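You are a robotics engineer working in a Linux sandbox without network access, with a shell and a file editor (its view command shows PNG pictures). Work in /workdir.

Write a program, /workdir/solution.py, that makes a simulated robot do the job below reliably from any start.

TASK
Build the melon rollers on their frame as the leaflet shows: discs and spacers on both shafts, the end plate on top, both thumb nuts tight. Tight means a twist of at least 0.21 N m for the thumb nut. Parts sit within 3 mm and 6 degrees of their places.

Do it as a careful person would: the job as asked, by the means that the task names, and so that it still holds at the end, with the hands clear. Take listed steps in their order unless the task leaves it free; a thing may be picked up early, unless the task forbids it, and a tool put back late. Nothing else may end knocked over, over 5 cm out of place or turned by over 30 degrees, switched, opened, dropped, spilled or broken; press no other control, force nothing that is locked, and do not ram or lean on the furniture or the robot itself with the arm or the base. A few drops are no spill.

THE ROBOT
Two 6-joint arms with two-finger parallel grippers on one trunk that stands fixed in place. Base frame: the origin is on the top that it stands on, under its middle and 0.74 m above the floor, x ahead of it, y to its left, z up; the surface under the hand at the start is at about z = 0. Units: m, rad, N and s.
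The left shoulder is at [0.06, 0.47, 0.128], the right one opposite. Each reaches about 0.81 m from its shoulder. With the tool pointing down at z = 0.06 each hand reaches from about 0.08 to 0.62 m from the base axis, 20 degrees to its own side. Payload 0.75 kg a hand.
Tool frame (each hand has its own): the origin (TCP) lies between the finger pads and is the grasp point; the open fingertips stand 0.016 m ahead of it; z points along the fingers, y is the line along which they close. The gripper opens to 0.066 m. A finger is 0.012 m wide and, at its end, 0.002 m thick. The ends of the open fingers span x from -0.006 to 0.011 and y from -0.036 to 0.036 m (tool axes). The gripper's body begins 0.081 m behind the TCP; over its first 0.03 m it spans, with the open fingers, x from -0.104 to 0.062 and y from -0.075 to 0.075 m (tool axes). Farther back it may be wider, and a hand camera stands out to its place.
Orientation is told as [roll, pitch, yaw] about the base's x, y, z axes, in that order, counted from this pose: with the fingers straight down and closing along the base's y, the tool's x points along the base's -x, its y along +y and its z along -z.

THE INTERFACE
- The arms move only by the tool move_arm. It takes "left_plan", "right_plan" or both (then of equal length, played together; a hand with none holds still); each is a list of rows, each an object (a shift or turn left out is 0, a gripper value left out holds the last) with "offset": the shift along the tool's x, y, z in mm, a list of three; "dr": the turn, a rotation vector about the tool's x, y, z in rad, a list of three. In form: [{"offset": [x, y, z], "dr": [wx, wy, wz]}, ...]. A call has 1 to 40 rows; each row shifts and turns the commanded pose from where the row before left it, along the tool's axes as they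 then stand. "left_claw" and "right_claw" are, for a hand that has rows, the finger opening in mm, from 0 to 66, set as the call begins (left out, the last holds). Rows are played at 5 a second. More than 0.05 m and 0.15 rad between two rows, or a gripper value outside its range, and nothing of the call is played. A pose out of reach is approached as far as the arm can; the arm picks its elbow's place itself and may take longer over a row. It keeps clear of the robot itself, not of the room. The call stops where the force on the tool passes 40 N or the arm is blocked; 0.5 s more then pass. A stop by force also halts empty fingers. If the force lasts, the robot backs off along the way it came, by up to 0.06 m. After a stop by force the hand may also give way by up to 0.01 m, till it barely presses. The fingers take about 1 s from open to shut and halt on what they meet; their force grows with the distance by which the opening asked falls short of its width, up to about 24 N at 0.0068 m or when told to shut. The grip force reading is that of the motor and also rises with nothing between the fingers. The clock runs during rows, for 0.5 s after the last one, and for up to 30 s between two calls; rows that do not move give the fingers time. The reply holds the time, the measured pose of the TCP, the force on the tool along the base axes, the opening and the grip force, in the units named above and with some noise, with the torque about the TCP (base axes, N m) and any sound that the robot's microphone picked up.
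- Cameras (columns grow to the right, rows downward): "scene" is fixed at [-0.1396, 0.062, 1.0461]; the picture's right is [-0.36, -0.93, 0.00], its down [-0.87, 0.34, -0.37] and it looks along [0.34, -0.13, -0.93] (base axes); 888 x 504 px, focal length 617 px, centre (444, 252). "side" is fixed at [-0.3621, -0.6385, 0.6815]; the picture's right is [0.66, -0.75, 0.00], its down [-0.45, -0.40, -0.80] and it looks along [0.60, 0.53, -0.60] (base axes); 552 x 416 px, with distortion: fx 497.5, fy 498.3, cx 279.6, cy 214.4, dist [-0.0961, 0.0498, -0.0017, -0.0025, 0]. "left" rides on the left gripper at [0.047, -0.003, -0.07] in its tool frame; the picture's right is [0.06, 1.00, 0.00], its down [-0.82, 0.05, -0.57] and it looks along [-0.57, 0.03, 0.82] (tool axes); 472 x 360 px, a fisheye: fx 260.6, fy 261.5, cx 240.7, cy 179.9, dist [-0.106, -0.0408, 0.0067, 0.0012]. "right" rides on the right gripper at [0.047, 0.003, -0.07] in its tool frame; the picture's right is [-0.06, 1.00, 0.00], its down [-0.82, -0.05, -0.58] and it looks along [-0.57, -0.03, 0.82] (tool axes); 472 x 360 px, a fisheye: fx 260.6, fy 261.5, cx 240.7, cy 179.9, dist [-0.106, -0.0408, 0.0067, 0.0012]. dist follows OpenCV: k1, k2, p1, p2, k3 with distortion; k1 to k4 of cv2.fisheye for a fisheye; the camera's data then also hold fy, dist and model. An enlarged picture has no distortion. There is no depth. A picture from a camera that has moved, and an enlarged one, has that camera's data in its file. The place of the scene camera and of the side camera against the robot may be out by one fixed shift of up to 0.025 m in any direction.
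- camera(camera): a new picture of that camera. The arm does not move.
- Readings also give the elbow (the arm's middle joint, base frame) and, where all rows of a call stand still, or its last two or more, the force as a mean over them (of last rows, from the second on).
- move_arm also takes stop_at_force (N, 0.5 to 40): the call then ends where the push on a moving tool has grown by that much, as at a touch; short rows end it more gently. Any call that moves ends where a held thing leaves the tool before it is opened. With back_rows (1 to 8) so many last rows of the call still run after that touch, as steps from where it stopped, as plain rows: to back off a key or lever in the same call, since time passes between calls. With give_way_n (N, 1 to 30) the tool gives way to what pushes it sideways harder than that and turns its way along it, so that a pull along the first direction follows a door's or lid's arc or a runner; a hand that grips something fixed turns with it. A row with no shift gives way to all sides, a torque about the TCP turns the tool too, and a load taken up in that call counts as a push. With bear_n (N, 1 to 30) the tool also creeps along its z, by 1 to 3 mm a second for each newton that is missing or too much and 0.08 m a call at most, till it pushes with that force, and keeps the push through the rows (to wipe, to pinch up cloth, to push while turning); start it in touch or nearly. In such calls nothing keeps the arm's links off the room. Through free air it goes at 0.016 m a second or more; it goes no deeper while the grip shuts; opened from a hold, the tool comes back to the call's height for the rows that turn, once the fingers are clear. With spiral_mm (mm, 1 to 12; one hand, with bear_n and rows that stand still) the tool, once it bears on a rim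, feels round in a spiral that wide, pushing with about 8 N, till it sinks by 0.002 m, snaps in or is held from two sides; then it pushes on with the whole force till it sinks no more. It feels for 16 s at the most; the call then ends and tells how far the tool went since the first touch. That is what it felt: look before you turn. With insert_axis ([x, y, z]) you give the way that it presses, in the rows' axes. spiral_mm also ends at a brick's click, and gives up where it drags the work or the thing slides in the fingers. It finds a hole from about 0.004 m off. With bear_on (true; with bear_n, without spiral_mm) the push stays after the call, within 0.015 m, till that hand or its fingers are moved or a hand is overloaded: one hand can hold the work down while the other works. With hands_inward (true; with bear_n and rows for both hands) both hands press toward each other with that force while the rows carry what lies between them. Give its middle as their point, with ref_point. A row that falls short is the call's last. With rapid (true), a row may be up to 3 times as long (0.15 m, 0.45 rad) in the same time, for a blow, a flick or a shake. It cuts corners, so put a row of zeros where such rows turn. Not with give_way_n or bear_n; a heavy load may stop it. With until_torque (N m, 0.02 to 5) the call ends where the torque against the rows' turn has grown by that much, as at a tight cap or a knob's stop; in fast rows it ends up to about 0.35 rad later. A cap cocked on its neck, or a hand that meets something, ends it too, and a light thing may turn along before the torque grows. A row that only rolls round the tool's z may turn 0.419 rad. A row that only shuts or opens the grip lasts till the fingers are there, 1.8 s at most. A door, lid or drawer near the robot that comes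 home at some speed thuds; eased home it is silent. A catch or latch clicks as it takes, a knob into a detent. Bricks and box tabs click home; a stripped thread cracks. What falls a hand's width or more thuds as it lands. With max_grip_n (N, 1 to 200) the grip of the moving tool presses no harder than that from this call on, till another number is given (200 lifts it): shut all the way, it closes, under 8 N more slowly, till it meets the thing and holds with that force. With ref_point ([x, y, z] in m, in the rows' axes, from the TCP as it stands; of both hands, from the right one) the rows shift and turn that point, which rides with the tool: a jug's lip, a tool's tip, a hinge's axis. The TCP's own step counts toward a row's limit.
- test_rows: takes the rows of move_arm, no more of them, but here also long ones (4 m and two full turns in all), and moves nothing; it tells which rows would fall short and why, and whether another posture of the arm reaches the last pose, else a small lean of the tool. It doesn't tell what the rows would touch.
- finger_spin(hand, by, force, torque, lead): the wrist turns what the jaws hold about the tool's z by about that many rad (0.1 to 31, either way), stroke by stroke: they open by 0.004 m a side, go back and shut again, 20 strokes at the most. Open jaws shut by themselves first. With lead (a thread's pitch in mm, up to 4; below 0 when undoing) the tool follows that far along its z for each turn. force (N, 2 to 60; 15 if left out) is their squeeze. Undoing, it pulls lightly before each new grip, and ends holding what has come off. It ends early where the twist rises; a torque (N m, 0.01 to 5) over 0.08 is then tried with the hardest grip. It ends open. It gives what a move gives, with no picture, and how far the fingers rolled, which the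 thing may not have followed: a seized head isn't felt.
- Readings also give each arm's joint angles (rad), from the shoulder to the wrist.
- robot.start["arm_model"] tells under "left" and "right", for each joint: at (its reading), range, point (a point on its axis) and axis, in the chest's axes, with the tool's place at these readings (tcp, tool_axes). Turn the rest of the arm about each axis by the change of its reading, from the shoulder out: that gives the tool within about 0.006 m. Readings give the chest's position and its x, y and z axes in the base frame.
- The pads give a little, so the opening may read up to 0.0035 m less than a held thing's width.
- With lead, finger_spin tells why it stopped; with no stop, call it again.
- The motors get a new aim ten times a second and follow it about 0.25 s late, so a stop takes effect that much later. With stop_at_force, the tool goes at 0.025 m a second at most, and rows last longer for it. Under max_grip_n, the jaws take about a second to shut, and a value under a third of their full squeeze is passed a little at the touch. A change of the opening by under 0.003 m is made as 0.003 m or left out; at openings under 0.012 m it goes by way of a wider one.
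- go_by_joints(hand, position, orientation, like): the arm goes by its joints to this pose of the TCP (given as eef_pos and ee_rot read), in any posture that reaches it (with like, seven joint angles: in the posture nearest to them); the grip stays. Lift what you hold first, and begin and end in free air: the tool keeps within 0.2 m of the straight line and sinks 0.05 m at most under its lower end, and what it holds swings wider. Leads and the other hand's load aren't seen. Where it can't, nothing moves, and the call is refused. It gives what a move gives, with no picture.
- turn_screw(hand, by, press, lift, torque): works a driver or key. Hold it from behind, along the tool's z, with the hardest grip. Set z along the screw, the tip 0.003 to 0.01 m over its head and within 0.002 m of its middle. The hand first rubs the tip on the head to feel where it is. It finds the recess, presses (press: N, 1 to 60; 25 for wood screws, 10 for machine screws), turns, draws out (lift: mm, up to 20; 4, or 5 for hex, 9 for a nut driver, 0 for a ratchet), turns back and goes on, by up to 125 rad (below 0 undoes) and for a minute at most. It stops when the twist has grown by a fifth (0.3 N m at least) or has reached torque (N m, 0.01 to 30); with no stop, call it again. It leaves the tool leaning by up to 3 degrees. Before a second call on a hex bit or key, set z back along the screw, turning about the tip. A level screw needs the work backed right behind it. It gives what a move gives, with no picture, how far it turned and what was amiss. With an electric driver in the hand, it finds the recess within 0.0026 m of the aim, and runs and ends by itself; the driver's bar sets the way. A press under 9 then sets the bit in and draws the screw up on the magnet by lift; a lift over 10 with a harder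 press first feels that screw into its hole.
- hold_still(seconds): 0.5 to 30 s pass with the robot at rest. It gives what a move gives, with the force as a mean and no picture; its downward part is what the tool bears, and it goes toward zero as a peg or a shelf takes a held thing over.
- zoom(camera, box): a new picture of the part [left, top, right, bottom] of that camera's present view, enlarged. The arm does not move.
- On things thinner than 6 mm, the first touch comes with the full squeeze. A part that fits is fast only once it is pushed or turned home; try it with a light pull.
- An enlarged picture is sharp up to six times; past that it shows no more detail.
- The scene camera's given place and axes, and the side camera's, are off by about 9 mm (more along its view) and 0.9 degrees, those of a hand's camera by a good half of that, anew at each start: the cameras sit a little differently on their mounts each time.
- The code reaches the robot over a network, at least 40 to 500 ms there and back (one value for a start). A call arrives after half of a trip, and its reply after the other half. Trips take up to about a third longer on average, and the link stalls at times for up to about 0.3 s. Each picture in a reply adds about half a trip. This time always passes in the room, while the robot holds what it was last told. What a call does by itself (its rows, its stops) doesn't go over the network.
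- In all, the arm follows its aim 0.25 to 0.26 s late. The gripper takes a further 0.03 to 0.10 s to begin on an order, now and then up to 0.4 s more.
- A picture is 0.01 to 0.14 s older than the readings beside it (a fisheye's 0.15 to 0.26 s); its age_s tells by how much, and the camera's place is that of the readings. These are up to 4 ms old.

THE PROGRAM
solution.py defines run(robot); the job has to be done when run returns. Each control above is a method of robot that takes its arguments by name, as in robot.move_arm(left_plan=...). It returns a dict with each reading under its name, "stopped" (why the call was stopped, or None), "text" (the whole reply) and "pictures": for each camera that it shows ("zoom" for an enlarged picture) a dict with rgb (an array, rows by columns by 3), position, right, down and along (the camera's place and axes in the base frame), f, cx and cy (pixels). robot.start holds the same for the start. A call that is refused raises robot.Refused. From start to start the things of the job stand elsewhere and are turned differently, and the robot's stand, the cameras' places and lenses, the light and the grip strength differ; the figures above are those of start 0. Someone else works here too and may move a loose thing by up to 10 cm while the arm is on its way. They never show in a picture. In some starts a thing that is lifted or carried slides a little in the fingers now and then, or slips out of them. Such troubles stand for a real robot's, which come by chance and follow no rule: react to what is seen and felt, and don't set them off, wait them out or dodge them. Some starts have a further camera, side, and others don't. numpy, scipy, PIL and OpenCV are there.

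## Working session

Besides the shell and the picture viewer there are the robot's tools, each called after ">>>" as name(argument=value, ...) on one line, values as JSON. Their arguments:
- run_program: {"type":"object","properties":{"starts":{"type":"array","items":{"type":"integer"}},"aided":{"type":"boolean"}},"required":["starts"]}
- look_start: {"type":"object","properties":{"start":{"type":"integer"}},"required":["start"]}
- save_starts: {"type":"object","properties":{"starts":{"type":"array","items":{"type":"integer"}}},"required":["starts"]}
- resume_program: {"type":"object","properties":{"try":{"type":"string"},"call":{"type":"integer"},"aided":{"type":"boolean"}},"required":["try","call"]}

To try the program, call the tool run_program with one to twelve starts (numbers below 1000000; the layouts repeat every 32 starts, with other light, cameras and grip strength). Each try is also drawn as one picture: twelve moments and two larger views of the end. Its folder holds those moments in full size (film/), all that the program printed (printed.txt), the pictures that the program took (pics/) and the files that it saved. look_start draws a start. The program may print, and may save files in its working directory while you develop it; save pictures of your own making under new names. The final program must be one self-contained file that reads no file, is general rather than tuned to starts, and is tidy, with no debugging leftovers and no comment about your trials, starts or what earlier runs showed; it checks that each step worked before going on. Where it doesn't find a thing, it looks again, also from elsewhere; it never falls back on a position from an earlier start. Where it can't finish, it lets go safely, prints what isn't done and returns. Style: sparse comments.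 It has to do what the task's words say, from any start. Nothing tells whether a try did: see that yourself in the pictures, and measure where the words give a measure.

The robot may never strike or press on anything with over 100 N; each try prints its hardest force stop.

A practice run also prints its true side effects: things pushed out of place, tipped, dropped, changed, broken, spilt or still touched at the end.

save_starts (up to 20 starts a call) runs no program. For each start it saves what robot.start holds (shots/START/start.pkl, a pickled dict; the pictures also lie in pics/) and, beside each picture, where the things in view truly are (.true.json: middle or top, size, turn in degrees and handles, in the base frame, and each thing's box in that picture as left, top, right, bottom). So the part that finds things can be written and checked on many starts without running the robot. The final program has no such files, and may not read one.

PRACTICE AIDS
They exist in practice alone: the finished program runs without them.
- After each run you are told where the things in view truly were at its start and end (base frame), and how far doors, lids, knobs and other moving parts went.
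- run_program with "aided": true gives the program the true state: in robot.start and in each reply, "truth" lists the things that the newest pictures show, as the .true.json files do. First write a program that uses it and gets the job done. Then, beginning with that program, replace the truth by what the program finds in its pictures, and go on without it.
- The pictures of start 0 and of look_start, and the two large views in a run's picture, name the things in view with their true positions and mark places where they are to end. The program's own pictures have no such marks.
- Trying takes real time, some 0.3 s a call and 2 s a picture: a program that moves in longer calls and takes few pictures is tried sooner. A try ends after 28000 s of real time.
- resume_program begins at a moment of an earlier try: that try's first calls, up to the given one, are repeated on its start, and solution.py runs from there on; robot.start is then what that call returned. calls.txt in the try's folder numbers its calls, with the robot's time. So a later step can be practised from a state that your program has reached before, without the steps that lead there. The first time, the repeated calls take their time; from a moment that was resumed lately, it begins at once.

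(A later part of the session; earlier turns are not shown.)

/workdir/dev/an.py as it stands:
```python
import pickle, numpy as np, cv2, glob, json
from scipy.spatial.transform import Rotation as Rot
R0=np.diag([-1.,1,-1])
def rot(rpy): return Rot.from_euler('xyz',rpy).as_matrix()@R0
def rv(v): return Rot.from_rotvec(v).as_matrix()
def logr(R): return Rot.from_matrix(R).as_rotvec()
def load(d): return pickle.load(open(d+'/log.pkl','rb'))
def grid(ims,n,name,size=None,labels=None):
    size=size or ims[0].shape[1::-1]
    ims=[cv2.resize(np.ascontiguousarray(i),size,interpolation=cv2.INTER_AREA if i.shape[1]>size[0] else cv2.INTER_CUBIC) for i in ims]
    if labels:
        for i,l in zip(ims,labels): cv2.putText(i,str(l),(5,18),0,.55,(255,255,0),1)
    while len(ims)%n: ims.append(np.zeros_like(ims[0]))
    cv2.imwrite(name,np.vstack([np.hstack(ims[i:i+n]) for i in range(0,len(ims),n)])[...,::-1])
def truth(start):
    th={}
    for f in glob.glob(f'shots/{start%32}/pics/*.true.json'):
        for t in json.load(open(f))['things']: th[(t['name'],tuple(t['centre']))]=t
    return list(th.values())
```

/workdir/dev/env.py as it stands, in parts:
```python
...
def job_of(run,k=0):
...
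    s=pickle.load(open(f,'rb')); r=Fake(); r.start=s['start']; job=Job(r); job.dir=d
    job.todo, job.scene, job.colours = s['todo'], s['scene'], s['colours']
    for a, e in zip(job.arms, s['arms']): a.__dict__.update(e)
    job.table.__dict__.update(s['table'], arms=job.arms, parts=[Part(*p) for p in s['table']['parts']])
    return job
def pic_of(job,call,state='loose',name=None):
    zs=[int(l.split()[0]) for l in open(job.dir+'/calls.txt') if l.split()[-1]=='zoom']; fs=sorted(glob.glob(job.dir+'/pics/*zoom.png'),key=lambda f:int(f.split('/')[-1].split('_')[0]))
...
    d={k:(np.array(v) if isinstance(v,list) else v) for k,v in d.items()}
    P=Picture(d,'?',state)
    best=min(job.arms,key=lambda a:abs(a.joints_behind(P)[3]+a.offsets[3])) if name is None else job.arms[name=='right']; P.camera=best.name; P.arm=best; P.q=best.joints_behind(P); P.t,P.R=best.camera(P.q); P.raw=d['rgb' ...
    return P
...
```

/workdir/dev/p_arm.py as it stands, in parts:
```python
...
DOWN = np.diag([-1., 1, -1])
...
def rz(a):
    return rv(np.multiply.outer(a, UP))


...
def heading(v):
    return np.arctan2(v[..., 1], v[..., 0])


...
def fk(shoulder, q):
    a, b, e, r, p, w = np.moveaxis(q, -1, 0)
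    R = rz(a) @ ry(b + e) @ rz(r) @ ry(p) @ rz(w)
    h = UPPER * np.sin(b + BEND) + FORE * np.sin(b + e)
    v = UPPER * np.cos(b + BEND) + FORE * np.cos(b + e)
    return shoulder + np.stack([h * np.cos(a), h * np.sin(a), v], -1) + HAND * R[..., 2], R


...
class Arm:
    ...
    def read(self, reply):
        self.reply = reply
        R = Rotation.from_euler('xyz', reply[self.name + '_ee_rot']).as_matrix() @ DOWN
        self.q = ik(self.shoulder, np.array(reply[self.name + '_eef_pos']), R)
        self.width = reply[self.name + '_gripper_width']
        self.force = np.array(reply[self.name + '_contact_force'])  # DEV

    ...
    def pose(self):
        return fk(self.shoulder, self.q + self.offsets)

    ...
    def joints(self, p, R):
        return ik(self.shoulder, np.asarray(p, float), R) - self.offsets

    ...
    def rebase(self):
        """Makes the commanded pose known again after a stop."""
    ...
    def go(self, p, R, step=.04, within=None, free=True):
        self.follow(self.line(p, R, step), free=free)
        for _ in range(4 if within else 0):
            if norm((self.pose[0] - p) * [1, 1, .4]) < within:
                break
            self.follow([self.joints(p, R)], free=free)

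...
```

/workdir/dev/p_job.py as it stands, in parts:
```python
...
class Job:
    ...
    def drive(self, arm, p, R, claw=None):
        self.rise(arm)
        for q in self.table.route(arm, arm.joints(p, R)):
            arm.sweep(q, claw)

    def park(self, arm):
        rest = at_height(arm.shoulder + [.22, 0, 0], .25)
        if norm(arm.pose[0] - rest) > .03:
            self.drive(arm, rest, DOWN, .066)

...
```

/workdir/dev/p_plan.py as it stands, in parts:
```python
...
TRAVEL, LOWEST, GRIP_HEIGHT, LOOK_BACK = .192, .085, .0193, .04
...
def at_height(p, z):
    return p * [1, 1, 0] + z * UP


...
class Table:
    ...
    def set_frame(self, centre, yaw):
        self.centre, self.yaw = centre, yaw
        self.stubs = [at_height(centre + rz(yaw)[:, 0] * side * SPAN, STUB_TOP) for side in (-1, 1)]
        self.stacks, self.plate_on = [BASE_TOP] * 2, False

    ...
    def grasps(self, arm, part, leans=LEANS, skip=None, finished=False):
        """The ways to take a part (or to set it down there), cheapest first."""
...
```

```bash
cd /workdir; cat dev/p_job.py
```

```text
LAYERS = ['large disc', 'medium disc', 'small disc', 'spacer', 'small disc', 'medium disc', 'large disc']
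STEPS = [(kind, side) for kind in LAYERS for side in (0, 1)] + [('end plate', 0), ('thumb nut', 0), ('thumb nut', 1)]
# Survey poses: waist (deg), radius, height, wrist roll (deg), lean (deg).
TOUR = [(0, .24, .24, -90, 0), (85, .27, .21, -140, 0), (52, .47, .21, -110, 0), (40, .30, .21, -60, -20),
        (50, .22, .11, -30, 0), (15, .32, .21, 0, 0), (85, .30, .24, 0, -15), (112, .30, .22, 10, 15),
        (75, .22, .11, 50, 0), (50, .46, .21, 20, 0), (60, .30, .21, 100, 15), (55, .44, .24, 140, 0)]
WIDE = [90, 0, 390, 230]
PITCH, TIGHT = 1.25 * MM, .21


class Stuck(Exception):
    """The job cannot go on."""


class Job:
    def __init__(self, robot):
        self.robot = robot
        self.arms = [Arm(robot, 'left'), Arm(robot, 'right')]
        self.table = Table(self.arms)
        self.scene, self.colours = None, {}
        self.scene_size = np.array(robot.start['pictures']['scene']['rgb'].shape[1::-1])
        self.todo, self.offered = list(STEPS), False

    # Moving about

    def rise(self, arm):
        p, R = arm.pose
        if p[2] < TRAVEL - .006:
            arm.go(at_height(p, TRAVEL), R, step=.03)

    def drive(self, arm, p, R, claw=None):
        self.rise(arm)
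        for q in self.table.route(arm, arm.joints(p, R)):
            arm.sweep(q, claw)

    def park(self, arm):
        rest = at_height(arm.shoulder + [.22, 0, 0], .25)
        if norm(arm.pose[0] - rest) > .03:
            self.drive(arm, rest, DOWN, .066)

    def travel(self, arm, p, R, claw=None):
        for other in self.arms:
            if other is not arm:
                self.park(other)
        self.drive(arm, p, R, claw)

    # Looking

    def zoom(self, arm, box=WIDE, state='loose'):
        picture = Picture(self.robot.zoom(camera=arm.name, box=box)['pictures']['zoom'], arm.name, state)
        creep = fk(arm.shoulder, arm.joints_behind(picture))[0] - fk(arm.shoulder, arm.q)[0]; note('creep', creep * 1e3) if norm(creep) > .0006 else 0  # DEV
        arm.q = arm.joints_behind(picture)
        picture.t, picture.R = arm.camera(arm.q)
        return picture

    def overview(self):
        for arm in self.arms:
            self.park(arm)
        pictures = []
        for corner in np.array([[0, 0], [0, .45], [.45, 0], [.45, .45]]):
            box = (np.r_[corner, corner + .55] * np.tile(self.scene_size, 2)).astype(int).tolist()
            pictures.append(Picture(self.robot.zoom(camera='scene', box=box)['pictures']['zoom'], 'scene'))
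            pictures[-1].t, pictures[-1].R = self.scene or pictures[-1].told
        return pictures

    def tour(self, arm):
        pictures, inward = [], -np.sign(arm.shoulder[1])
        for waist, radius, height, roll, lean in TOUR:
            waist, roll, lean = np.radians([inward * waist, inward * roll, lean])
            p = at_height(arm.shoulder + radius * rz(waist)[:, 0], height)
            arm.sweep(arm.joints(p, rz(waist - roll) @ ry(-lean) @ DOWN), .066)
            pictures.append(self.zoom(arm))
        self.park(arm)
        return pictures

    def survey(self):
        """Looks at the whole table from many sides, and maps it anew."""
        views = {'scene': self.overview(), **{arm.name: self.tour(arm) for arm in self.arms}}
        pictures = sum(views.values(), [])
        if self.scene is None:
            self.colours = {name: table_colour(views[name]) for name in views}
            self.scene = calibrate(self.arms, views, self.colours)
        if self.table.centre is None:
            frame = find_frame(pictures, [self.colours[picture.camera] for picture in pictures])
            if frame is None:
                raise Setback('the frame was not found')
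            self.table.set_frame(*frame)
        self.table.parts = []
        self.notice(pictures, 1)
        note('map', sorted((p.kind[:3], (p.p[:2] * 1e3).round().astype(int).tolist(), round(float(p.score), 1)) for p in self.table.parts))  # DEV

    def notice(self, pictures, least=.55):
        """Adds to the map what the pictures show in places that it holds to be empty."""
        table = self.table
        seen = [part for picture in pictures for part in find_parts(picture, self.colours[picture.camera])]
        groups = [sorted((seen[i] for i in group), key=lambda part: -part.score) for group in cluster(seen, .012)]
        merged = [group[0]._replace(p=at_height(np.median([part.p for part in group], 0), SHAPES[group[0].kind].height),
                                    score=sum(part.score for part in group)) for group in groups]
        count = len(table.parts)
        for part in sorted(merged, key=lambda part: -part.score):
            taken = [footprint(other) for other in table.parts] + [(*table.centre[:2], table.yaw, *JIG, 0, 1)]
            if part.score > least and gap_to(at_height(part.p, 0)[None], taken) > .005:
                table.parts.append(part)
                note('noticed', part.kind, part.p * 1e3, part.score) if len(pictures) < 9 else 0  # DEV
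        return len(table.parts) > count

    def find_stub(self, arm, side, picture=None):
        stub = self.table.stubs[side]
        picture = picture or self.zoom(arm, arm.box(ring(.014, 8, stub)[0]))
        kind = 'stub in plate' if self.table.plate_on else 'stub'
        p, _, score = locate(picture, kind, stub, np.eye(3), 7 * MM, [2 * MM, 2 * MM, MM, .003, .003, .003])
        note('stub', side, (p - stub) * 1e3, round(score, 2))  # DEV
        if score < .35:
            raise Setback('the shaft was not found')
        self.table.stubs[side] = at_height(p, STUB_TOP)
        return self.table.stubs[side]

    def in_hand(self, arm):
        """Pose of the held part's top in the tool's axes."""
        shape, plate = SHAPES[arm.held], arm.held == 'end plate'
        p, R = arm.pose
        top = (shape.height - GRIP_HEIGHT) * UP
        picture = self.zoom(arm, WIDE if plate else arm.box(p + ring(shape.radius + .008, 8, top)[0] @ DOWN @ R.T), 'held')
        picture.t, picture.R = DOWN @ arm.mount[0], DOWN @ arm.mount[1]
        slack = [2 * MM, MM, 2 * MM, .01, .05 if plate or 'disc' in arm.held else .02, .02]
        top, axes, score = locate(picture, arm.held, top, np.eye(3), 6 * MM, slack)
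        top, axes, score = picture.fit(arm.held, top, axes, slack, MM)
        note('held', arm.held, top * 1e3, np.degrees(logr(axes)), round(score, 2))  # DEV
        if score < .5 or axes[2, 2] < np.cos(.12):
            raise Setback('the part has slid in the fingers')
        return DOWN @ top, DOWN @ axes

    def inspect(self, kind, side):
        """The arm that looked and the middle of the part's top, if the part is seen to be on its shaft."""
        table, shape = self.table, SHAPES[kind]
        way = min((way for arm in self.arms for way in table.approaches(arm, kind, side)),
                  key=lambda way: way.cost + abs(way.arm.joints(way.p, way.R) - way.arm.q).sum())
        arm, top = way.arm, at_height(way.p, table.stacks[side] + shape.height)
        if kind == 'end plate':
            self.travel(arm, way.p + .02 * UP, way.R, .066)
            picture, top = self.zoom(arm), at_height(top, PLATE_TOP)
        elif kind == 'thumb nut':
            self.travel(arm, way.p + .008 * UP, way.R, .044)
            top = at_height(top, PLATE_TOP + shape.height + .004)
            picture = self.zoom(arm, arm.box(ring(.028, 8, top)[0]))
        else:
            self.travel(arm, way.p - .7 * LOOK_BACK * way.R[:, 0], way.R)
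            view = np.vstack([ring(shape.radius + .004, 8, top)[0], ring(.012, 8, table.stubs[side])[0]])
            picture = self.zoom(arm, arm.box(view), 'stacked')
            top = at_height(self.find_stub(arm, side, picture), top[2])
        slack = [2 * MM, 2 * MM, 4 * MM, .02, .02, .02]
        p, axes, score = max((locate(picture, kind, top + z * UP, rz(table.yaw), 3 * MM, slack)
                              for z in (-4 * MM, 0, 4 * MM)), key=lambda fit: fit[2])
        kinds = kinds_by_colour(picture, p, self.colours[arm.name]) + ['end plate']
        note('seated', kind, side, (p - top) * 1e3, np.degrees(logr(rz(-table.yaw) @ axes)), round(score, 2), kinds[:-1])  # DEV
        return (arm, p) if score > .4 and norm((p - top) * [1.5, 1.5, 1]) < 8 * MM and kind in kinds else None

    # Handling

    def pick(self, part, grasp):
        table, arm, R, shape = self.table, grasp.arm, grasp.R, SHAPES[part.kind]
        note('pick', arm.reply['time'], part.kind, arm.name, part.p * 1e3, 'lean', round(np.degrees(grasp.lean)), 'cost', round(grasp.cost, 1))  # DEV
        self.travel(arm, at_height(grasp.p, TRAVEL), R, opening(part.kind))
        if self.notice([self.zoom(arm)]):
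            raise Setback('something has moved')
        if not arm.can_go(grasp.p, R):
            table.refused.append((arm, grasp.p, R))
            raise Setback('the arm cannot go there')
        arm.go(grasp.p + .03 * UP, R)
        picture = self.zoom(arm)
        top, axes, score = locate(picture, part.kind, part.p, rz(part.yaw), 8 * MM, ON_TABLE)
        note('close', (top - part.p) * 1e3, round(score, 2))  # DEV
        table.parts = [other for other in table.parts if other is not part]
        if score < .45:
            self.rise(arm)
            self.notice([picture, self.zoom(arm)])
            raise Setback('the part is no longer there')
        seen = part._replace(p=picture.at_level(top, shape.height))
        if part.kind == 'end plate':
            seen = seen._replace(yaw=heading(axes[:, 0]))
        table.parts.append(seen)
        if norm(seen.p - part.p) > 6 * MM or abs(wrap(seen.yaw - part.yaw)) > .1:
            raise Setback('the part has shifted')
        R = rz(seen.yaw - part.yaw) @ R
        p = grasp_point(seen.p, R)
        arm.go(p + .02 * UP, R, within=MM)
        arm.go(p, R, step=.008, within=MM)
        note('at', (arm.pose[0] - p) * 1e3, arm.force)  # DEV
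        arm.grip(0)
        note('grip', arm.width, arm.reply[arm.name + '_grasp_force'])  # DEV
        if not self.fits(arm, part.kind):
            raise Setback('the fingers missed the part')
        table.parts.pop()
        arm.held, arm.lean = part.kind, grasp.lean
        self.rise(arm)

    def fits(self, arm, kind):
        return -.0075 < arm.width - 2 * SHAPES[kind].radius < .002

    def release(self, arm, width):
        arm.held = None
        arm.grip(width)
        self.rise(arm)

    def set_down(self, arm, takers):
        part = Part(arm.held, SHAPES[arm.held].height * UP, 0, 1)
        _, put, spot = self.table.spot_for(part, arm, arm.lean, takers)
        if put is None:
            raise Stuck('there is no free place for the ' + arm.held)
        note('put', spot.p * 1e3)  # DEV
        self.travel(arm, at_height(put.p, TRAVEL), put.R)
        if self.notice([self.zoom(arm)]):
            raise Setback('something has moved')
        if not arm.can_go(put.p, put.R):
            self.table.refused.append((arm, put.p, put.R))
            raise Setback('the arm cannot go there')
        arm.go(put.p + .015 * UP, put.R)
        arm.go(put.p, put.R, step=.005, free=False)
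        self.table.parts.append(spot)
        self.release(arm, opening(part.kind))

    def free_hands(self):
        for arm in self.arms:
            if arm.adrift:
                arm.rebase()
            if arm.held and self.fits(arm, arm.held):
                self.set_down(arm, self.table.takers(arm.held))
            elif arm.held or arm.pose[0][2] < TRAVEL - .01:
                self.release(arm, min(max(arm.width + .012, .04), .066))

    def fetch(self, kind, side):
        """Returns the arm that holds the part upright, after moving the part into its reach if need be."""
        for _ in range(4):
            move = self.table.next_move(kind, side)
            if move is None:
                self.notice(self.overview())
                move = self.table.next_move(kind, side)
            if move is None:
                self.survey()
                move = self.table.next_move(kind, side)
            if move is None:
                raise Stuck(f'no {kind} was found within reach')
            part, grasp, direct = move
            if direct and kind == 'end plate':
                self.measure_span(grasp.arm)
            self.pick(part, grasp)
            if direct:
                return grasp.arm
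            self.set_down(grasp.arm, self.table.takers(kind, [side]))
        raise Setback('the part did not come within reach')

    # Fitting

    def aim(self, arm, side):
        """Measures the shaft and the held part. Returns the tool's pose that sets the part's underside on the stub."""
        table, kind = self.table, arm.held
        ways = table.approaches(arm, kind, side)
        # A nut starts with the wrist wound back, so that it can be turned at once.
        roll = {'thumb nut': -1.5, 'end plate': arm.joints(ways[0].p, ways[0].R)[5]}.get(kind, arm.q[5])
        way = min(ways, key=lambda way: way.cost + .15 * abs(arm.joints(way.p, way.R)[5] - roll))
        self.offered = True
        if kind == 'end plate':
            self.travel(arm, way.p, way.R)
            target, span = np.mean(table.stubs, 0), table.stubs[1] - table.stubs[0]
            wanted = rz(heading(way.R @ DOWN[0]) + wrap(heading(span) - heading(way.R @ DOWN[0]), np.pi))
        else:
            self.travel(arm, way.p - LOOK_BACK * way.R[:, 0], way.R)
            target, wanted = self.find_stub(arm, side), way.R @ DOWN
        top, axes = self.in_hand(arm)
        R = wanted @ axes.T
        return target + SHAPES[kind].height * UP - R @ top, R

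    def lower(self, arm, p, R, spiral):
        """Lowers the held part over an edge, feeling for the way if it catches there."""
        arm.go(p, R, step=.004, free=False)
        note('lower', (arm.pose[0] - p) * 1e3, arm.force)  # DEV
        if arm.pose[0][2] < p[2] + .005:
            return p
        caught = arm.pose[0][2]
        arm.feel_in(spiral)
        note('spiral', (arm.pose[0] - p) * 1e3, arm.reply['stopped'])  # DEV
        if arm.pose[0][2] > caught - .003:
            raise Setback('the part did not go on')
        return arm.pose[0]

    def thread(self, arm, side):
        kind = arm.held
        touch, R = self.aim(arm, side)
        arm.go(touch + .007 * UP, R, within=.5 * MM)
        p = self.lower(arm, touch - .01 * UP, R, 4 * MM)
        shoulder, seat = (touch[2] - STUB_TOP + z for z in (SHOULDER_TOP, self.table.stacks[side]))
        if p[2] > shoulder:
            arm.go(at_height(p, shoulder + .005), R, step=.005, within=.4 * MM, free=False)
            p = self.lower(arm, at_height(p, shoulder - .011), R, 3 * MM)
        arm.held = None
        if p[2] > max(LOWEST, seat + .002):
            arm.go(at_height(p, max(LOWEST, seat + .002)), R, step=.008, free=False)
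        note('down', (arm.pose[0] - at_height(p, max(LOWEST, seat + .002))) * 1e3, arm.force)  # DEV
        self.release(arm, opening(kind))

    def measure_span(self, arm):
        """Finds both stubs from the pose in which the plate will be set on."""
        way = self.table.approaches(arm, 'end plate', 0)[0]
        self.travel(arm, way.p, way.R, .066)
        for side in (0, 1):
            self.find_stub(arm, side)

    def cap(self, arm, side):
        touch, R = self.aim(arm, side)
        arm.go(touch + .007 * UP, R, within=.5 * MM)
        p = self.lower(arm, touch - .01 * UP, R, 3 * MM)
        arm.held = None
        arm.go(at_height(p, touch[2] - STUB_TOP + SHOULDER_TOP - .001), R, step=.004, free=False)
        note('down', (arm.pose[0] - at_height(p, touch[2] - STUB_TOP + SHOULDER_TOP)) * 1e3, arm.force)  # DEV
        self.release(arm, .066)

    def stroke_range(self, arm, p):
        """The longest stretch of wrist angles in which the hand turns clear of the robot."""
        q = np.tile(arm.joints(p, DOWN), (57, 1))
        q[:, 5] = np.linspace(-2.8, 2.8, len(q))
        p, R = fk(arm.shoulder, q + arm.offsets)
        runs, _ = ndi.label(gap_to(p[:, None] + gripper(.044) @ tr(R), self.table.robot) > .015)
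        return q[runs == np.bincount(runs[runs > 0]).argmax(), 5][[0, -1]]

    def start_nut(self, arm, side):
        touch, R = self.aim(arm, side)
        arm.go(touch + .007 * UP, R, within=.5 * MM)
        arm.go(touch - .006 * UP, R, step=.003, free=False)
        note('nut on', (arm.pose[0] - touch) * 1e3, arm.force)  # DEV
        if arm.pose[0][2] > touch[2] - .002:
            arm.feel_in(3 * MM)
            note('spiral', (arm.pose[0] - touch) * 1e3, arm.reply['stopped'])  # DEV
            if arm.pose[0][2] > touch[2] - .002:
                raise Setback('the nut did not go on')
        arm.held = None
        arm.roll(min(1.5, self.stroke_range(arm, touch)[1] - arm.q[5]), .3, PITCH)
        self.release(arm, .044)

    def tighten(self, arm, top):
        """Runs the nut down in long strokes, then twists it until the fingers slip."""
        low, high = self.stroke_range(arm, top)
        seat, turned, drag = PLATE_TOP + SHAPES['thumb nut'].height, 0, []

        def regrip(angle):
            arm.grip(.044)
            arm.roll(angle - arm.q[5])
            p = at_height(top, max(top[2] - PITCH * turned / (2 * np.pi), seat) + .002)
            if norm((arm.pose[0] - p) * [1, 1, .4]) > .6 * MM:
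                arm.go(p, rz(heading(arm.pose[1] @ DOWN[0])) @ DOWN, step=.01, within=.6 * MM)
            arm.grip(0)
            if not self.fits(arm, 'thumb nut'):
                raise Setback('the nut is not on its shaft')

        while turned < 70:
            regrip(low)
            before = arm.q[5]
            stopped = arm.roll(high - before, lead=PITCH, until_torque=.15)
            turned += arm.q[5] - before
            note('stroke', round(turned, 1), (arm.pose[0] - top) * 1e3, arm.width, arm.reply[arm.name + '_ft_torque'][2], arm.force, stopped and stopped[:60])  # DEV
            if stopped:
                break
        for _ in range(3):
            regrip((low + high) / 2)
            note('before', arm.reply[arm.name + '_ft_torque'][2])  # DEV
            arm.roll(.3, .1)
            note('twist', (arm.pose[0] - top) * 1e3, arm.width, arm.reply[arm.name + '_ft_torque'][2], arm.reply[arm.name + '_grasp_force'], arm.force)  # DEV
        self.release(arm, .044)

    def add(self, kind, side):
        table = self.table
        self.offered = False
        for _ in range(10):
            try:
                self.free_hands()
                seen = self.offered and self.inspect(kind, side)
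                if seen:
                    if kind == 'thumb nut':
                        self.tighten(*seen)
                        self.inspect(kind, side)  # DEV
                    table.plate_on |= kind == 'end plate'
                    table.stacks[side] += SHAPES[kind].height * (kind in LAYERS)
                    return
                self.offered = False
                arm = self.fetch(kind, side)
                {'end plate': self.cap, 'thumb nut': self.start_nut}.get(kind, self.thread)(arm, side)
            except Setback as setback:
                note('SETBACK', [a.reply['time'] for a in self.arms], str(setback)[:150])  # DEV
        raise Stuck(f'the {kind} would not go on')

    def prepare(self):
        for _ in range(12):
            try:
                self.free_hands()
                if self.table.centre is None:
                    self.survey()
                move = self.table.hemmed_in()
                if move is None:
                    return
                self.pick(*move)
            except Setback as setback:
                note('SETBACK', [a.reply['time'] for a in self.arms], str(setback)[:150])  # DEV
        if self.table.centre is None:
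            raise Stuck('the frame was not found')

    def build(self):
        self.prepare()
        while self.todo:
            save(self)  # DEV
            self.add(*self.todo[0])
            self.todo.pop(0)


def run(robot):
    robot = Proxy(robot)  # DEV
    job = Job(robot)
    restore(job)  # DEV
    try:
        job.build()
    except Stuck as why:
        print(f'Stopped: {why}. Not done:', ', '.join(f'{kind} (shaft {side + 1})' for kind, side in job.todo))
    for arm in job.arms:
        job.park(arm)
    finish(job)  # DEV
```

```bash
cd /workdir; cat dev/dbg.py dev/env.py tmp/v.py tmp/st.py; tail -30 runs/019_start8/log.txt | cut -c1-260
```

```text
import pickle, os, io, sys
np.set_printoptions(linewidth=200, suppress=True, precision=1)
LOGF = open('log.txt', 'w')
BRIEF = []
RESUME = None
CALLS = [0]
class Proxy:
    def __init__(self, robot):
        self._r = robot
        self.start = robot.start
        if RESUME:
            self.state = pickle.load(open(RESUME, 'rb')); self.start = self.state['start']; CALLS[0] = self.state['call']
        self.Refused = robot.Refused
    def __getattr__(self, name):
        f = getattr(self._r, name)
        def g(**k):
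            CALLS[0] += 1
            return f(**k)
        return g
def note(*a):
    print(CALLS[0], *a, file=LOGF, flush=True)
    if a[0] in ('SETBACK', 'sound', 'noticed'): BRIEF.append(' '.join(map(str, a))[:80])
    if a[0] == 'spiral': BRIEF.append('sp')
def spy(job, arm, top, picture): pass
def save(job):
    note('STEP', len(STEPS) - len(job.todo), job.todo[0], max(a.reply['time'] for a in job.arms))
    start = dict(job.robot.start); start['pictures'] = {n: dict(p, rgb=np.zeros(p['rgb'].shape[:2] + (0,))) for n, p in start['pictures'].items()}
    state = dict(start=start, call=CALLS[0], todo=job.todo, scene=job.scene, colours=job.colours,
                 arms=[{k: v for k, v in a.__dict__.items() if k not in ('robot', 'lens', 'reply')} for a in job.arms],
                 table=dict(job.table.__dict__, arms=None, refused=[], parts=[tuple(p) for p in job.table.parts]))
    pickle.dump(state, open('state%02d.pkl' % (len(STEPS) - len(job.todo)), 'wb'))
def restore(job):
    if not RESUME: return
    s = job.robot.state
    job.todo, job.scene, job.colours = s['todo'], s['scene'], s['colours']
    for a, d in zip(job.arms, s['arms']): a.__dict__.update(d)
    job.table.__dict__.update(s['table'], arms=job.arms, parts=[Part(*p) for p in s['table']['parts']])
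def finish(job):
    print('time', max(a.reply['time'] for a in job.arms), 'left', len(job.todo), '|'.join(BRIEF)[-700:])
import sys,os,pickle,glob,json,time
sys.path.insert(0,'/workdir/dev')
from an import load,grid,truth
def note(*a): print(*a)
for f in ('p_arm','p_see','p_cal','p_plan','p_job'):
    if os.path.exists(f'/workdir/dev/{f}.py'): exec(compile(open(f'/workdir/dev/{f}.py').read(),f,'exec'))
np.set_printoptions(linewidth=200,suppress=True,precision=2)
def overlay(P,items,size=400,pad=1.25):
    uv=np.vstack([P.drawn(*i)[1] for i in items]); c=(uv.min(0)+uv.max(0))/2; h=max((uv.max(0)-uv.min(0)).max()/2*pad,10); k=size/2/h
    M=np.array([[k,0,size/2-k*c[0]],[0,k,size/2-k*c[1]]]); im=cv2.warpAffine(P.rgb,M,(size,size),flags=cv2.INTER_CUBIC)
    im=np.clip(im*min(200/np.percentile(im,97),2.5),0,255).astype(np.uint8)
    for u in uv@M[:,:2].T+M[:,2]: cv2.circle(im,tuple(np.int32(u*16)),16,(255,0,255),-1,cv2.LINE_AA,4)
    return im
class Fake: pass
def job_of(run,k=0):
    d=glob.glob(f'/workdir/runs/{run}*')[0]; f=sorted(glob.glob(d+'/state*.pkl'))[k]
    s=pickle.load(open(f,'rb')); r=Fake(); r.start=s['start']; job=Job(r); job.dir=d
    job.todo, job.scene, job.colours = s['todo'], s['scene'], s['colours']
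    for a, e in zip(job.arms, s['arms']): a.__dict__.update(e)
    job.table.__dict__.update(s['table'], arms=job.arms, parts=[Part(*p) for p in s['table']['parts']])
    return job
def pic_of(job,call,state='loose',name=None):
    zs=[int(l.split()[0]) for l in open(job.dir+'/calls.txt') if l.split()[-1]=='zoom']; fs=sorted(glob.glob(job.dir+'/pics/*zoom.png'),key=lambda f:int(f.split('/')[-1].split('_')[0]))
    f=fs[zs.index(call)-len(zs)+len(fs)][:-4]; d=json.load(open(f+'.json')); d['rgb']=cv2.imread(f+'.png')[...,::-1].copy()
    d={k:(np.array(v) if isinstance(v,list) else v) for k,v in d.items()}
    P=Picture(d,'?',state)
    best=min(job.arms,key=lambda a:abs(a.joints_behind(P)[3]+a.offsets[3])) if name is None else job.arms[name=='right']; P.camera=best.name; P.arm=best; P.q=best.joints_behind(P); P.t,P.R=best.camera(P.q); P.raw=d['rgb']
    return P
def lines(job,tag): return [l.split() for l in open(job.dir+'/log.txt') if l.split()[1]==tag]
def arm_at(job,call): return [[w for w in l if w in ('left','right')][0] for l in lines(job,'pick') if int(l[0])<call][-1]
exec(open('/workdir/dev/env.py').read())
job=job_of(sys.argv[1],-1); calls=list(map(int,sys.argv[2:]))
grid([pic_of(job,c).raw for c in calls],min(4,len(calls)),'tmp/a.png',(400,400) if len(calls)<4 else (340,340),calls)
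import re,sys,glob,numpy as np
np.set_printoptions(linewidth=220,suppress=True,precision=1)
def vec(l,k=0): return np.array(re.findall(r'\[([^\]]*)\]',l)[k].split(),float)
for d in sorted(glob.glob(f'runs/{sys.argv[1]}*')):
    L=open(d+'/log.txt').read().split('\n'); g=lambda t:[l for l in L if l.split()[1:2]==[t]]
    print(d,g('cal')[0][3:],'grip',np.median([float(l.split()[-1]) for l in g('grip')]))
    lo=[(int(l.split()[0]),vec(l)) for l in g('lower')]
    first=[v for i,(c,v) in enumerate(lo) if i==0 or c-lo[i-1][0]>12]; second=[v for i,(c,v) in enumerate(lo) if i and c-lo[i-1][0]<=12]
    print(' free z',np.array([v[2] for v in first])); print(' free xy',np.array([np.hypot(*v[:2]) for v in first]))
    print(' sh z',np.array([v[2] for v in second])); print(' sh xy',np.array([np.hypot(*v[:2]) for v in second]))
    print(' down z',np.array([vec(l)[2] for l in g('down')]))
    print(' at z',np.array([vec(l)[2] for l in g('at')]))
    print(' close z',np.array([vec(l)[2] for l in g('close')]),'min score',min(float(l.split()[-1]) for l in g('close')))
    print(' held',' '.join(f"{l.split()[2][:2]}{l.split()[-1][1:]}" for l in g('held')))
    print(' seated',' '.join(f"{l.split()[2][:2]}{vec(l)[2]:+.0f}/{re.findall(r'\] ([\d.]+) \[',l)[0][1:]}" for l in g('seated')))
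    print(' stub',' '.join(l.split()[-1][1:] for l in g('stub')), 'creeps',len(g('creep')))
408 lower [ 0.5  0.2 -0.6] [-3.  -4.4 -5.9]
409 down [ 0.8  0.5 -0.7] [-0.1  4.7  0.6]
413 stub 0 [ 0.3 -0.2  1.4] 0.91
413 seated medium disc 0 [-0.  -0.5  1.9] [0.  0.1 0. ] 0.88 ['medium disc']
413 STEP 11 ('medium disc', 1) 772.9
413 pick 730.8 medium disc left [-109.3   39.8   17. ] lean 0 cost 0.3
419 SETBACK [787.2, 778.0] the arm cannot go there
419 pick 787.2 medium disc left [-109.3   39.8   17. ] lean 0 cost 0.5
423 creep [ 1.4  0.7 -0. ]
426 creep [ 1.6  0.5 -0.3]
426 close [-1.1  1.2  1.4] 0.3
428 creep [1.2 0.8 0.2]
428 SETBACK [804.5, 778.0] the part is no longer there
433 noticed medium disc [-109.1   40.    17. ] 0.9206947951482424
433 pick 810.8 medium disc left [-109.1   40.    17. ] lean 0 cost 0.5
437 creep [1.3 0.2 0.1]
440 creep [1.5 0.6 0.2]
440 close [0.3 1.7 4.3] 0.44
442 creep [1.8 0.7 0.1]
442 noticed medium disc [-108.6   40.9   17. ] 0.659921162776797
442 SETBACK [831.9, 778.0] the part is no longer there
442 pick 831.9 medium disc left [-108.6   40.9   17. ] lean 0 cost 0.5
446 creep [1.4 0.3 0.3]
449 creep [ 1.4  0.6 -0.1]
449 close [-3.  -0.3  1.1] 0.28
451 creep [1.5 0.3 0.4]
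451 SETBACK [846.3, 778.0] the part is no longer there
459 noticed medium disc [-109.1   40.    17. ] 0.9180697043454835
459 pick 861.8 medium disc left [-109.1   40.    17. ] lean 0 cost 0.5
464 creep [ 0.8  0.6 -0.8]
```

```bash
cd /workdir; tail -52 runs/019_start8/calls.txt | cut -c1-200; ls runs/019_start8 runs/019_start8/film; python tmp/v.py 019_start8 423 426 440 449
```

```text
413 773.2 s zoom
414 778.0 s move_arm
415 780.0 s move_arm
416 785.7 s move_arm
417 787.2 s move_arm
418 787.5 s zoom
419 787.9 s test_rows
420 790.1 s move_arm
421 795.2 s move_arm
422 797.8 s move_arm
423 798.1 s zoom
424 798.5 s test_rows
425 801.2 s move_arm
426 801.5 s zoom
427 804.5 s move_arm
428 804.8 s zoom
429 810.8 s move_arm
430 811.1 s zoom
431 811.5 s zoom
432 811.8 s zoom
433 812.2 s zoom
434 816.1 s move_arm
435 822.8 s move_arm
436 825.4 s move_arm
437 825.6 s zoom
438 826.1 s test_rows
439 828.7 s move_arm
440 828.9 s zoom
441 831.9 s move_arm
442 832.1 s zoom
443 835.2 s move_arm
444 837.3 s move_arm
445 839.7 s move_arm
446 840.0 s zoom
447 840.4 s test_rows
448 842.9 s move_arm
449 843.1 s zoom
450 846.3 s move_arm
451 846.5 s zoom
452 848.9 s move_arm
453 857.7 s move_arm
454 858.8 s move_arm
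455 861.8 s move_arm
456 862.0 s zoom
457 862.6 s zoom
458 863.0 s zoom
459 863.5 s zoom
460 867.5 s move_arm
461 869.1 s move_arm
462 871.7 s move_arm
463 874.1 s move_arm
464 874.3 s zoom
runs/019_start8:
calls.txt
film
film.png
log.txt
pics
printed.txt
solution.py
state00.pkl
state01.pkl
state02.pkl
state03.pkl
state04.pkl
state05.pkl
state06.pkl
state07.pkl
state08.pkl
state09.pkl
state10.pkl
state11.pkl

runs/019_start8/film:
00_0s.png
01_26s.png
02_73s.png
03_104s.png
04_159s.png
05_202s.png
06_282s.png
07_355s.png
08_441s.png
09_546s.png
10_756s.png
11_875s.png
```

View /workdir/tmp/a.png

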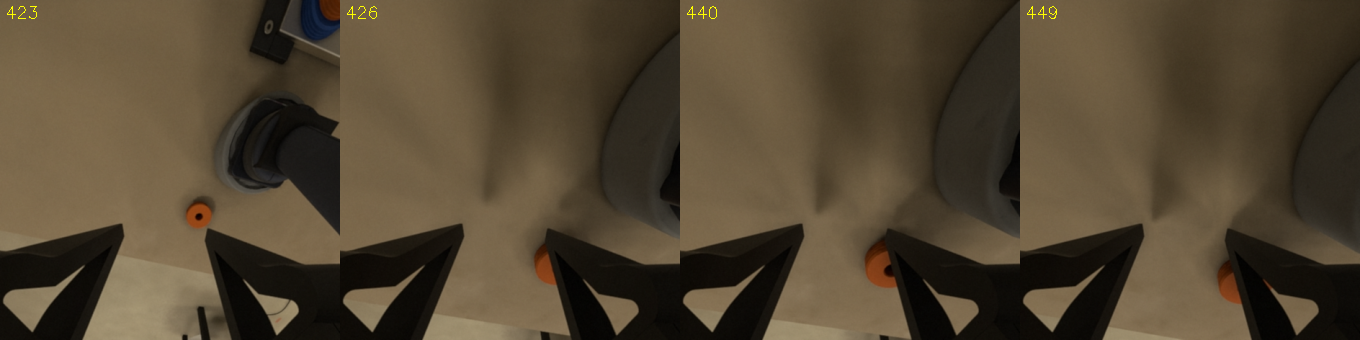

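```bash
cd /workdir; cat > tmp/t17.py <<'E'
exec(open('/workdir/dev/env.py').read())
job=job_of('019_start8',-1)
part=[p for p in job.table.parts if p.kind=='medium disc']; print(part)
arm=job.arms[0]
for g in job.table.grasps(arm,part[0],[0])[:4]:
    print(round(g.cost,2),g.p,np.degrees(heading(g.R@DOWN[0])),arm.joints(at_height(g.p,TRAVEL),g.R),arm.joints(g.p,g.R))
for c in (418,423,426,428,437,440,442,446,449,451,464):
    P=pic_of(job,c,name='left'); p,R=fk(arm.shoulder,P.q+arm.offsets); print(c,p*1e3,np.degrees(Rotation.from_matrix(R@DOWN).as_euler('xyz')),P.q)
print(arm.lag, arm.offsets)
E
python tmp/t17.py; cat runs/019_start8/printed.txt | tail -20
```

```text
[Part(kind='medium disc', p=array([-0.11,  0.04,  0.02]), yaw=0, score=np.float64(3.415919986887771))]
0.26 [-0.11  0.04  0.02] -59.999999999999986 [-1.95  0.36  1.19  0.01  1.58 -0.9 ] [-1.95  0.5   1.56  0.01  1.07 -0.9 ]
0.45 [-0.11  0.04  0.02] -170.0 [-1.95  0.36  1.19  0.01  1.58  1.02] [-1.95  0.5   1.56  0.01  1.07  1.02]
0.47 [-0.11  0.04  0.02] 19.999999999999996 [-1.95  0.36  1.19  0.01  1.58 -2.3 ] [-1.95  0.5   1.56  0.01  1.07 -2.3 ]
0.48 [-0.11  0.04  0.02] 180.0 [-1.95  0.36  1.19  0.01  1.58  1.19] [-1.95  0.5   1.56  0.01  1.07  1.19]
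418 [-88.8  113.06 203.5 ] [  0.28  -0.69 -59.94] [-1.97  0.09  1.54  0.02  1.5  -0.93]
423 [-82.59  99.33 189.61] [  -1.02    1.02 -169.79] [-1.94  0.14  1.51  0.02  1.5   1.02]
426 [-85.37  97.04  45.37] [  -1.25    1.1  -169.73] [-1.94  0.3   1.8   0.02  1.06  1.01]
428 [-64.39 153.02 193.9 ] [  -2.93    2.47 -169.68] [-1.95 -0.02  1.7   0.02  1.51  1.01]
437 [-94.95  94.53 190.34] [   0.65    0.85 -170.53] [-1.97  0.16  1.49  0.03  1.48  1.  ]
440 [-87.33  86.6   36.97] [  -0.49    0.66 -169.9 ] [-1.94  0.34  1.77  0.02  1.03  1.02]
442 [-71.75 132.41 190.87] [  -1.18    1.28 -170.22] [-1.95  0.03  1.65  0.02  1.47  1.02]
446 [-80.5  101.15 183.96] [  -2.      1.22 -170.16] [-1.93  0.15  1.53  0.01  1.49  1.03]
449 [-79.54 100.06  30.56] [  -2.45    2.05 -169.76] [-1.94  0.33  1.81  0.02  1.04  1.02]
451 [-59.59 147.3  189.7 ] [  -4.92    4.3  -170.1 ] [-1.94  0.03  1.67  0.03  1.55  1.02]
464 [394.47 586.99 375.39] [ 2.99 -4.99 28.99] [ 0.3   0.06  0.98  0.09  2.01 -0.18]
[[-0.02 -0.  ]
 [ 0.01  0.01]
 [-0.01 -0.  ]
 [ 0.   -0.  ]
 [ 0.01 -0.  ]
 [-0.02 -0.  ]] [-0.    0.   -0.   -0.01  0.01  0.  ]
    self.add(*self.todo[0])
    ~~~~~~~~^^^^^^^^^^^^^^^
  File "solution.py", line 1146, in add
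    arm = self.fetch(kind, side)
  File "solution.py", line 1008, in fetch
    self.pick(part, grasp)
    ~~~~~~~~~^^^^^^^^^^^^^
  File "solution.py", line 928, in pick
    if not arm.can_go(grasp.p, R):
           ~~~~~~~~~~^^^^^^^^^^^^
  File "solution.py", line 226, in can_go
    verdict = self.robot.test_rows(**{self.name + '_plan': rows})
  File "solution.py", line 1205, in g
    return f(**k)
           ~~~~~~~~~~~~^^
Refused: the rows must be a list of 1 to 40 entries
```

```bash
cd /workdir; cat > dev/e8.py <<'E'

def note(*a): pass
def run(robot):
    np.set_printoptions(linewidth=200, suppress=True, precision=1)
    import pickle
    job = Job(robot); t = job.table
    t.set_frame(np.array([.2, 0, .012]), 1.5)
    arm = job.arms[0]
    job.park(job.arms[1])
    job.drive(arm, np.array([.2, .04, TRAVEL]), DOWN)
    goal = np.array([-.109, .04, TRAVEL]); R = rz(np.radians(-60)) @ DOWN
    send = arm.send
    def spy(rows, end, claw=None, **o):
        v = robot.test_rows(left_plan=rows)
        print('TEST', len(rows), v[:500])
        r = send(rows, end, claw, **o)
        print('MOVE', repr(arm.reply['stopped']), arm.reply['text'][:420].replace('\n', ' | '), 'miss', (fk(arm.shoulder, arm.q)[0] - end[0]) * 1e3, 'at', arm.pose[0] * 1e3)
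        return r
    arm.send = spy
    job.drive(arm, goal, R)
    print(list(arm.reply))
    arm.send = send
    arm.rebase(); print('rebase', arm.reply['text'][:300].replace('\n', ' | '), arm.pose[0] * 1e3)
    arm.send = spy
    arm.go(goal, R)
    arm.go(at_height(goal, .05), R)
E
cd dev; cat p_arm.py p_see.py p_cal.py p_plan.py p_job.py e8.py > ../solution.py; sed -i 's/^def run(robot):\n    robot = Proxy/XX/' ../solution.py; grep -n "^def run" ../solution.py
```

```text
1175:def run(robot):
1188:def run(robot):
```

>>> run_program(starts=[8])

```text
start 8: the program crashed; ended at 8 s after 3 calls; force stops 0; side effects: none; picture: runs/020_start8/film.png
truly, at the start (base frame, m): large disc middle [0.33, -0.09, 0.009], turned 30.0 degrees; large disc middle [0.23, 0.284, 0.009], turned -177.0 degrees; medium disc middle [0.23, -0.473, 0.009], turned -44.0 degrees; medium disc middle [0.102, 0.181, 0.009], turned 62.0 degrees; small disc middle [0.199, 0.177, 0.009], turned 16.0 degrees; small disc middle [0.151, -0.176, 0.009], turned 149.0 degrees; spacer sleeve middle [0.351, 0.228, 0.01], turned -150.0 degrees; spacer sleeve middle [0.108, 0.305, 0.01], turned -6.0 degrees; small disc middle [0.341, -0.224, 0.009], turned -34.0 degrees; small disc middle [0.346, 0.031, 0.009], turned -48.0 degrees; medium disc middle [-0.105, 0.042, 0.009], turned 155.0 degrees; medium disc middle [0.225, -0.344, 0.009], turned 167.0 degrees; large disc middle [0.153, 0.106, 0.009], turned -80.0 degrees; large disc middle [0.056, -0.314, 0.009], turned -19.0 degrees; end plate middle [0.222, -0.022, 0.006], turned 76.0 degrees; thumb nut middle [0.322, 0.125, 0.009], turned 77.0 degrees
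truly, at the end (base frame, m): large disc middle [0.33, -0.09, 0.009], turned 30.0 degrees; large disc middle [0.23, 0.284, 0.009], turned -177.0 degrees; medium disc middle [0.23, -0.473, 0.009], turned -44.0 degrees; medium disc middle [0.102, 0.181, 0.009], turned 62.0 degrees; small disc middle [0.199, 0.177, 0.009], turned 16.0 degrees; small disc middle [0.151, -0.176, 0.009], turned 149.0 degrees; spacer sleeve middle [0.351, 0.228, 0.01], turned -150.0 degrees; spacer sleeve middle [0.108, 0.305, 0.01], turned -6.0 degrees; small disc middle [0.341, -0.224, 0.009], turned -34.0 degrees; small disc middle [0.346, 0.031, 0.009], turned -48.0 degrees; medium disc middle [-0.105, 0.042, 0.009], turned 155.0 degrees; medium disc middle [0.225, -0.344, 0.009], turned 167.0 degrees; large disc middle [0.153, 0.106, 0.009], turned -80.0 degrees; large disc middle [0.056, -0.314, 0.009], turned -19.0 degrees; end plate middle [0.222, -0.022, 0.006], turned 76.0 degrees; thumb nut middle [0.322, 0.125, 0.009], turned 77.0 degrees
Traceback (most recent call last):
  File "solution.py", line 1205, in run
    job.drive(arm, goal, R)
    ~~~~~~~~~^^^^^^^^^^^^^^
  File "solution.py", line 796, in drive
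    arm.sweep(q, claw)
    ~~~~~~~~~^^^^^^^^^
  File "solution.py", line 205, in sweep
    self.follow(self.q + np.r_[.4, np.arange(1, n), n - .4, n][:, None] / n * change, claw)
    ~~~~~~~~~~~^^^^^^^^^^^^^^^^^^^^^^^^^^^^^^^^^^^^^^^^^^^^^^^^^^^^^^^^^^^^^^^^^^^^^^^^^^^^
  File "solution.py", line 197, in follow
    self.send([row for row, _ in rows[i:i + 40]], rows[i:i + 40][-1][1], claw)
    ~~~~~~~~~^^^^^^^^^^^^^^^^^^^^^^^^^^^^^^^^^^^^^^^^^^^^^^^^^^^^^^^^^^^^^^^^^
  File "solution.py", line 1200, in spy
    print('TEST', len(rows), v[:500])
                             ~^^^^^^
KeyError: slice(None, 500, None)
```

```bash
cd /workdir; sed -i "s/print('TEST', len(rows), v\[:500\])/print('TEST', len(rows), {k: str(x)[:400] for k, x in v.items() if k != 'text' and x})/" dev/e8.py; cd dev; cat p_arm.py p_see.py p_cal.py p_plan.py p_job.py e8.py > ../solution.py
```

```text
(no output)
```

>>> run_program(starts=[8])

```text
start 8: the program ran to its end; ended at 20 s after 13 calls; force stops 0; side effects: none; picture: runs/021_start8/film.png
truly, at the start (base frame, m): large disc middle [0.33, -0.09, 0.009], turned 30.0 degrees; large disc middle [0.23, 0.284, 0.009], turned -177.0 degrees; medium disc middle [0.23, -0.473, 0.009], turned -44.0 degrees; medium disc middle [0.102, 0.181, 0.009], turned 62.0 degrees; small disc middle [0.199, 0.177, 0.009], turned 16.0 degrees; small disc middle [0.151, -0.176, 0.009], turned 149.0 degrees; spacer sleeve middle [0.351, 0.228, 0.01], turned -150.0 degrees; spacer sleeve middle [0.108, 0.305, 0.01], turned -6.0 degrees; small disc middle [0.341, -0.224, 0.009], turned -34.0 degrees; small disc middle [0.346, 0.031, 0.009], turned -48.0 degrees; medium disc middle [-0.105, 0.042, 0.009], turned 155.0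 degrees; medium disc middle [0.225, -0.344, 0.009], turned 167.0 degrees; large disc middle [0.153, 0.106, 0.009], turned -80.0 degrees; large disc middle [0.056, -0.314, 0.009], turned -19.0 degrees; end plate middle [0.222, -0.022, 0.006], turned 76.0 degrees; thumb nut middle [0.322, 0.125, 0.009], turned 77.0 degrees
truly, at the end (base frame, m): large disc middle [0.33, -0.09, 0.009], turned 30.0 degrees; large disc middle [0.23, 0.284, 0.009], turned -177.0 degrees; medium disc middle [0.23, -0.473, 0.009], turned -44.0 degrees; medium disc middle [0.102, 0.181, 0.009], turned 62.0 degrees; small disc middle [0.199, 0.177, 0.009], turned 16.0 degrees; small disc middle [0.151, -0.176, 0.009], turned 149.0 degrees; spacer sleeve middle [0.351, 0.228, 0.01], turned -150.0 degrees; spacer sleeve middle [0.108, 0.305, 0.01], turned -6.0 degrees; small disc middle [0.341, -0.224, 0.009], turned -34.0 degrees; small disc middle [0.346, 0.031, 0.009], turned -48.0 degrees; medium disc middle [-0.105, 0.042, 0.009], turned 155.0 degrees; medium disc middle [0.225, -0.344, 0.009], turned 167.0 degrees; large disc middle [0.153, 0.106, 0.009], turned -80.0 degrees; large disc middle [0.056, -0.314, 0.009], turned -19.0 degrees; end plate middle [0.222, -0.022, 0.006], turned 76.0 degrees; thumb nut middle [0.322, 0.125, 0.009], turned 77.0 degrees
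387, 0.421] | left hand out of reach, approached as far as the arm can: row 4 (row 4: the arm would meet the robot's body; s miss [26.9 67.5 -2.8] at [-81.8 108.2 201.8]
['stopped', 'text', 'time', 'left_eef_pos', 'left_ee_rot', 'left_contact_force', 'left_ft_torque', 'left_gripper_width', 'left_grasp_force', 'left_joint angles', 'left_elbow', 'left hand out of reach, approached as far as the arm can', 'right_eef_pos', 'right_ee_rot', 'right_contact_force', 'right_ft_torque', 'right_gripper_width', 'right_grasp_force', 'right_joint angles', 'right_elbow', "left joints allow a turn about the tool's z of", 'chest position', 'chest axes', 'pictures']
rebase time: 16.4 | left_eef_pos: [-0.0818, 0.108, 0.2018] | left_ee_rot: [0.0, 0.002, -1.049] | left_contact_force: [0.1, 0.6, 3.6] | left_ft_torque: [-0.1, 0.09, 0.02] | left_gripper_width: 0.0661 | left_grasp_force: 0.0 | left_joint angles: [1.944, 0.101, 0.0, 1.532, 0.002, 1.508, 0.894] | left_elbow: [0.027, 0.387, 0. [-81.8 108.  201.8]
TEST 4 {'left hand would fall short': "row 1, 2 (row 1: the arm would meet the robot's body; short by 0.041 m and 0.017 rad; no clear posture reaches the last pose from here; it does with the tool turned by [-0.262, 0.454, 0.0] rad about the base axes)"}
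MOVE None time: 17.6 | left_eef_pos: [-0.0818, 0.1081, 0.2015] | left_ee_rot: [0.0, 0.002, -1.049] | left_contact_force: [-0.4, 1.6, 4.8] | left_ft_torque: [-0.14, 0.06, 0.04] | left_gripper_width: 0.0661 | left_grasp_force: 0.0 | left_joint angles: [1.944, 0.101, 0.0, 1.534, 0.002, 1.508, 0.894] | left_elbow: [0.0271, 0.3871, 0.4198] | left hand out of reach, approached as far as the arm can: row 1 (row 1: the arm would meet the robot's body;  miss [27.5 68.9 -0.5] at [-81.8 108.1 201.5]
TEST 10 {'left hand would fall short': "row 6, 7, 8 (row 6: the arm would meet the robot's body; short by 0.028 m and 0.0 rad; no clear posture reaches the last pose from here; it does with the tool turned by [-0.07, -0.244, 0.0] rad about the base axes)"}
MOVE None time: 19.9 | left_eef_pos: [-0.0746, 0.1291, 0.1057] | left_ee_rot: [0.017, 0.014, -1.051] | left_contact_force: [1.8, 5.1, 2.5] | left_ft_torque: [0.34, -0.04, 0.01] | left_gripper_width: 0.0661 | left_grasp_force: 0.1 | left_joint angles: [1.946, 0.115, 0.0, 1.845, 0.0, 1.206, 0.894] | left_elbow: [0.026, 0.3829, 0.4189] | left hand out of reach, approached as far as the arm can: row 6 (row 6: the arm would meet the robot's body; sh miss [36.9 93.9 48.6] at [-74.6 129.1 105.7]
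```

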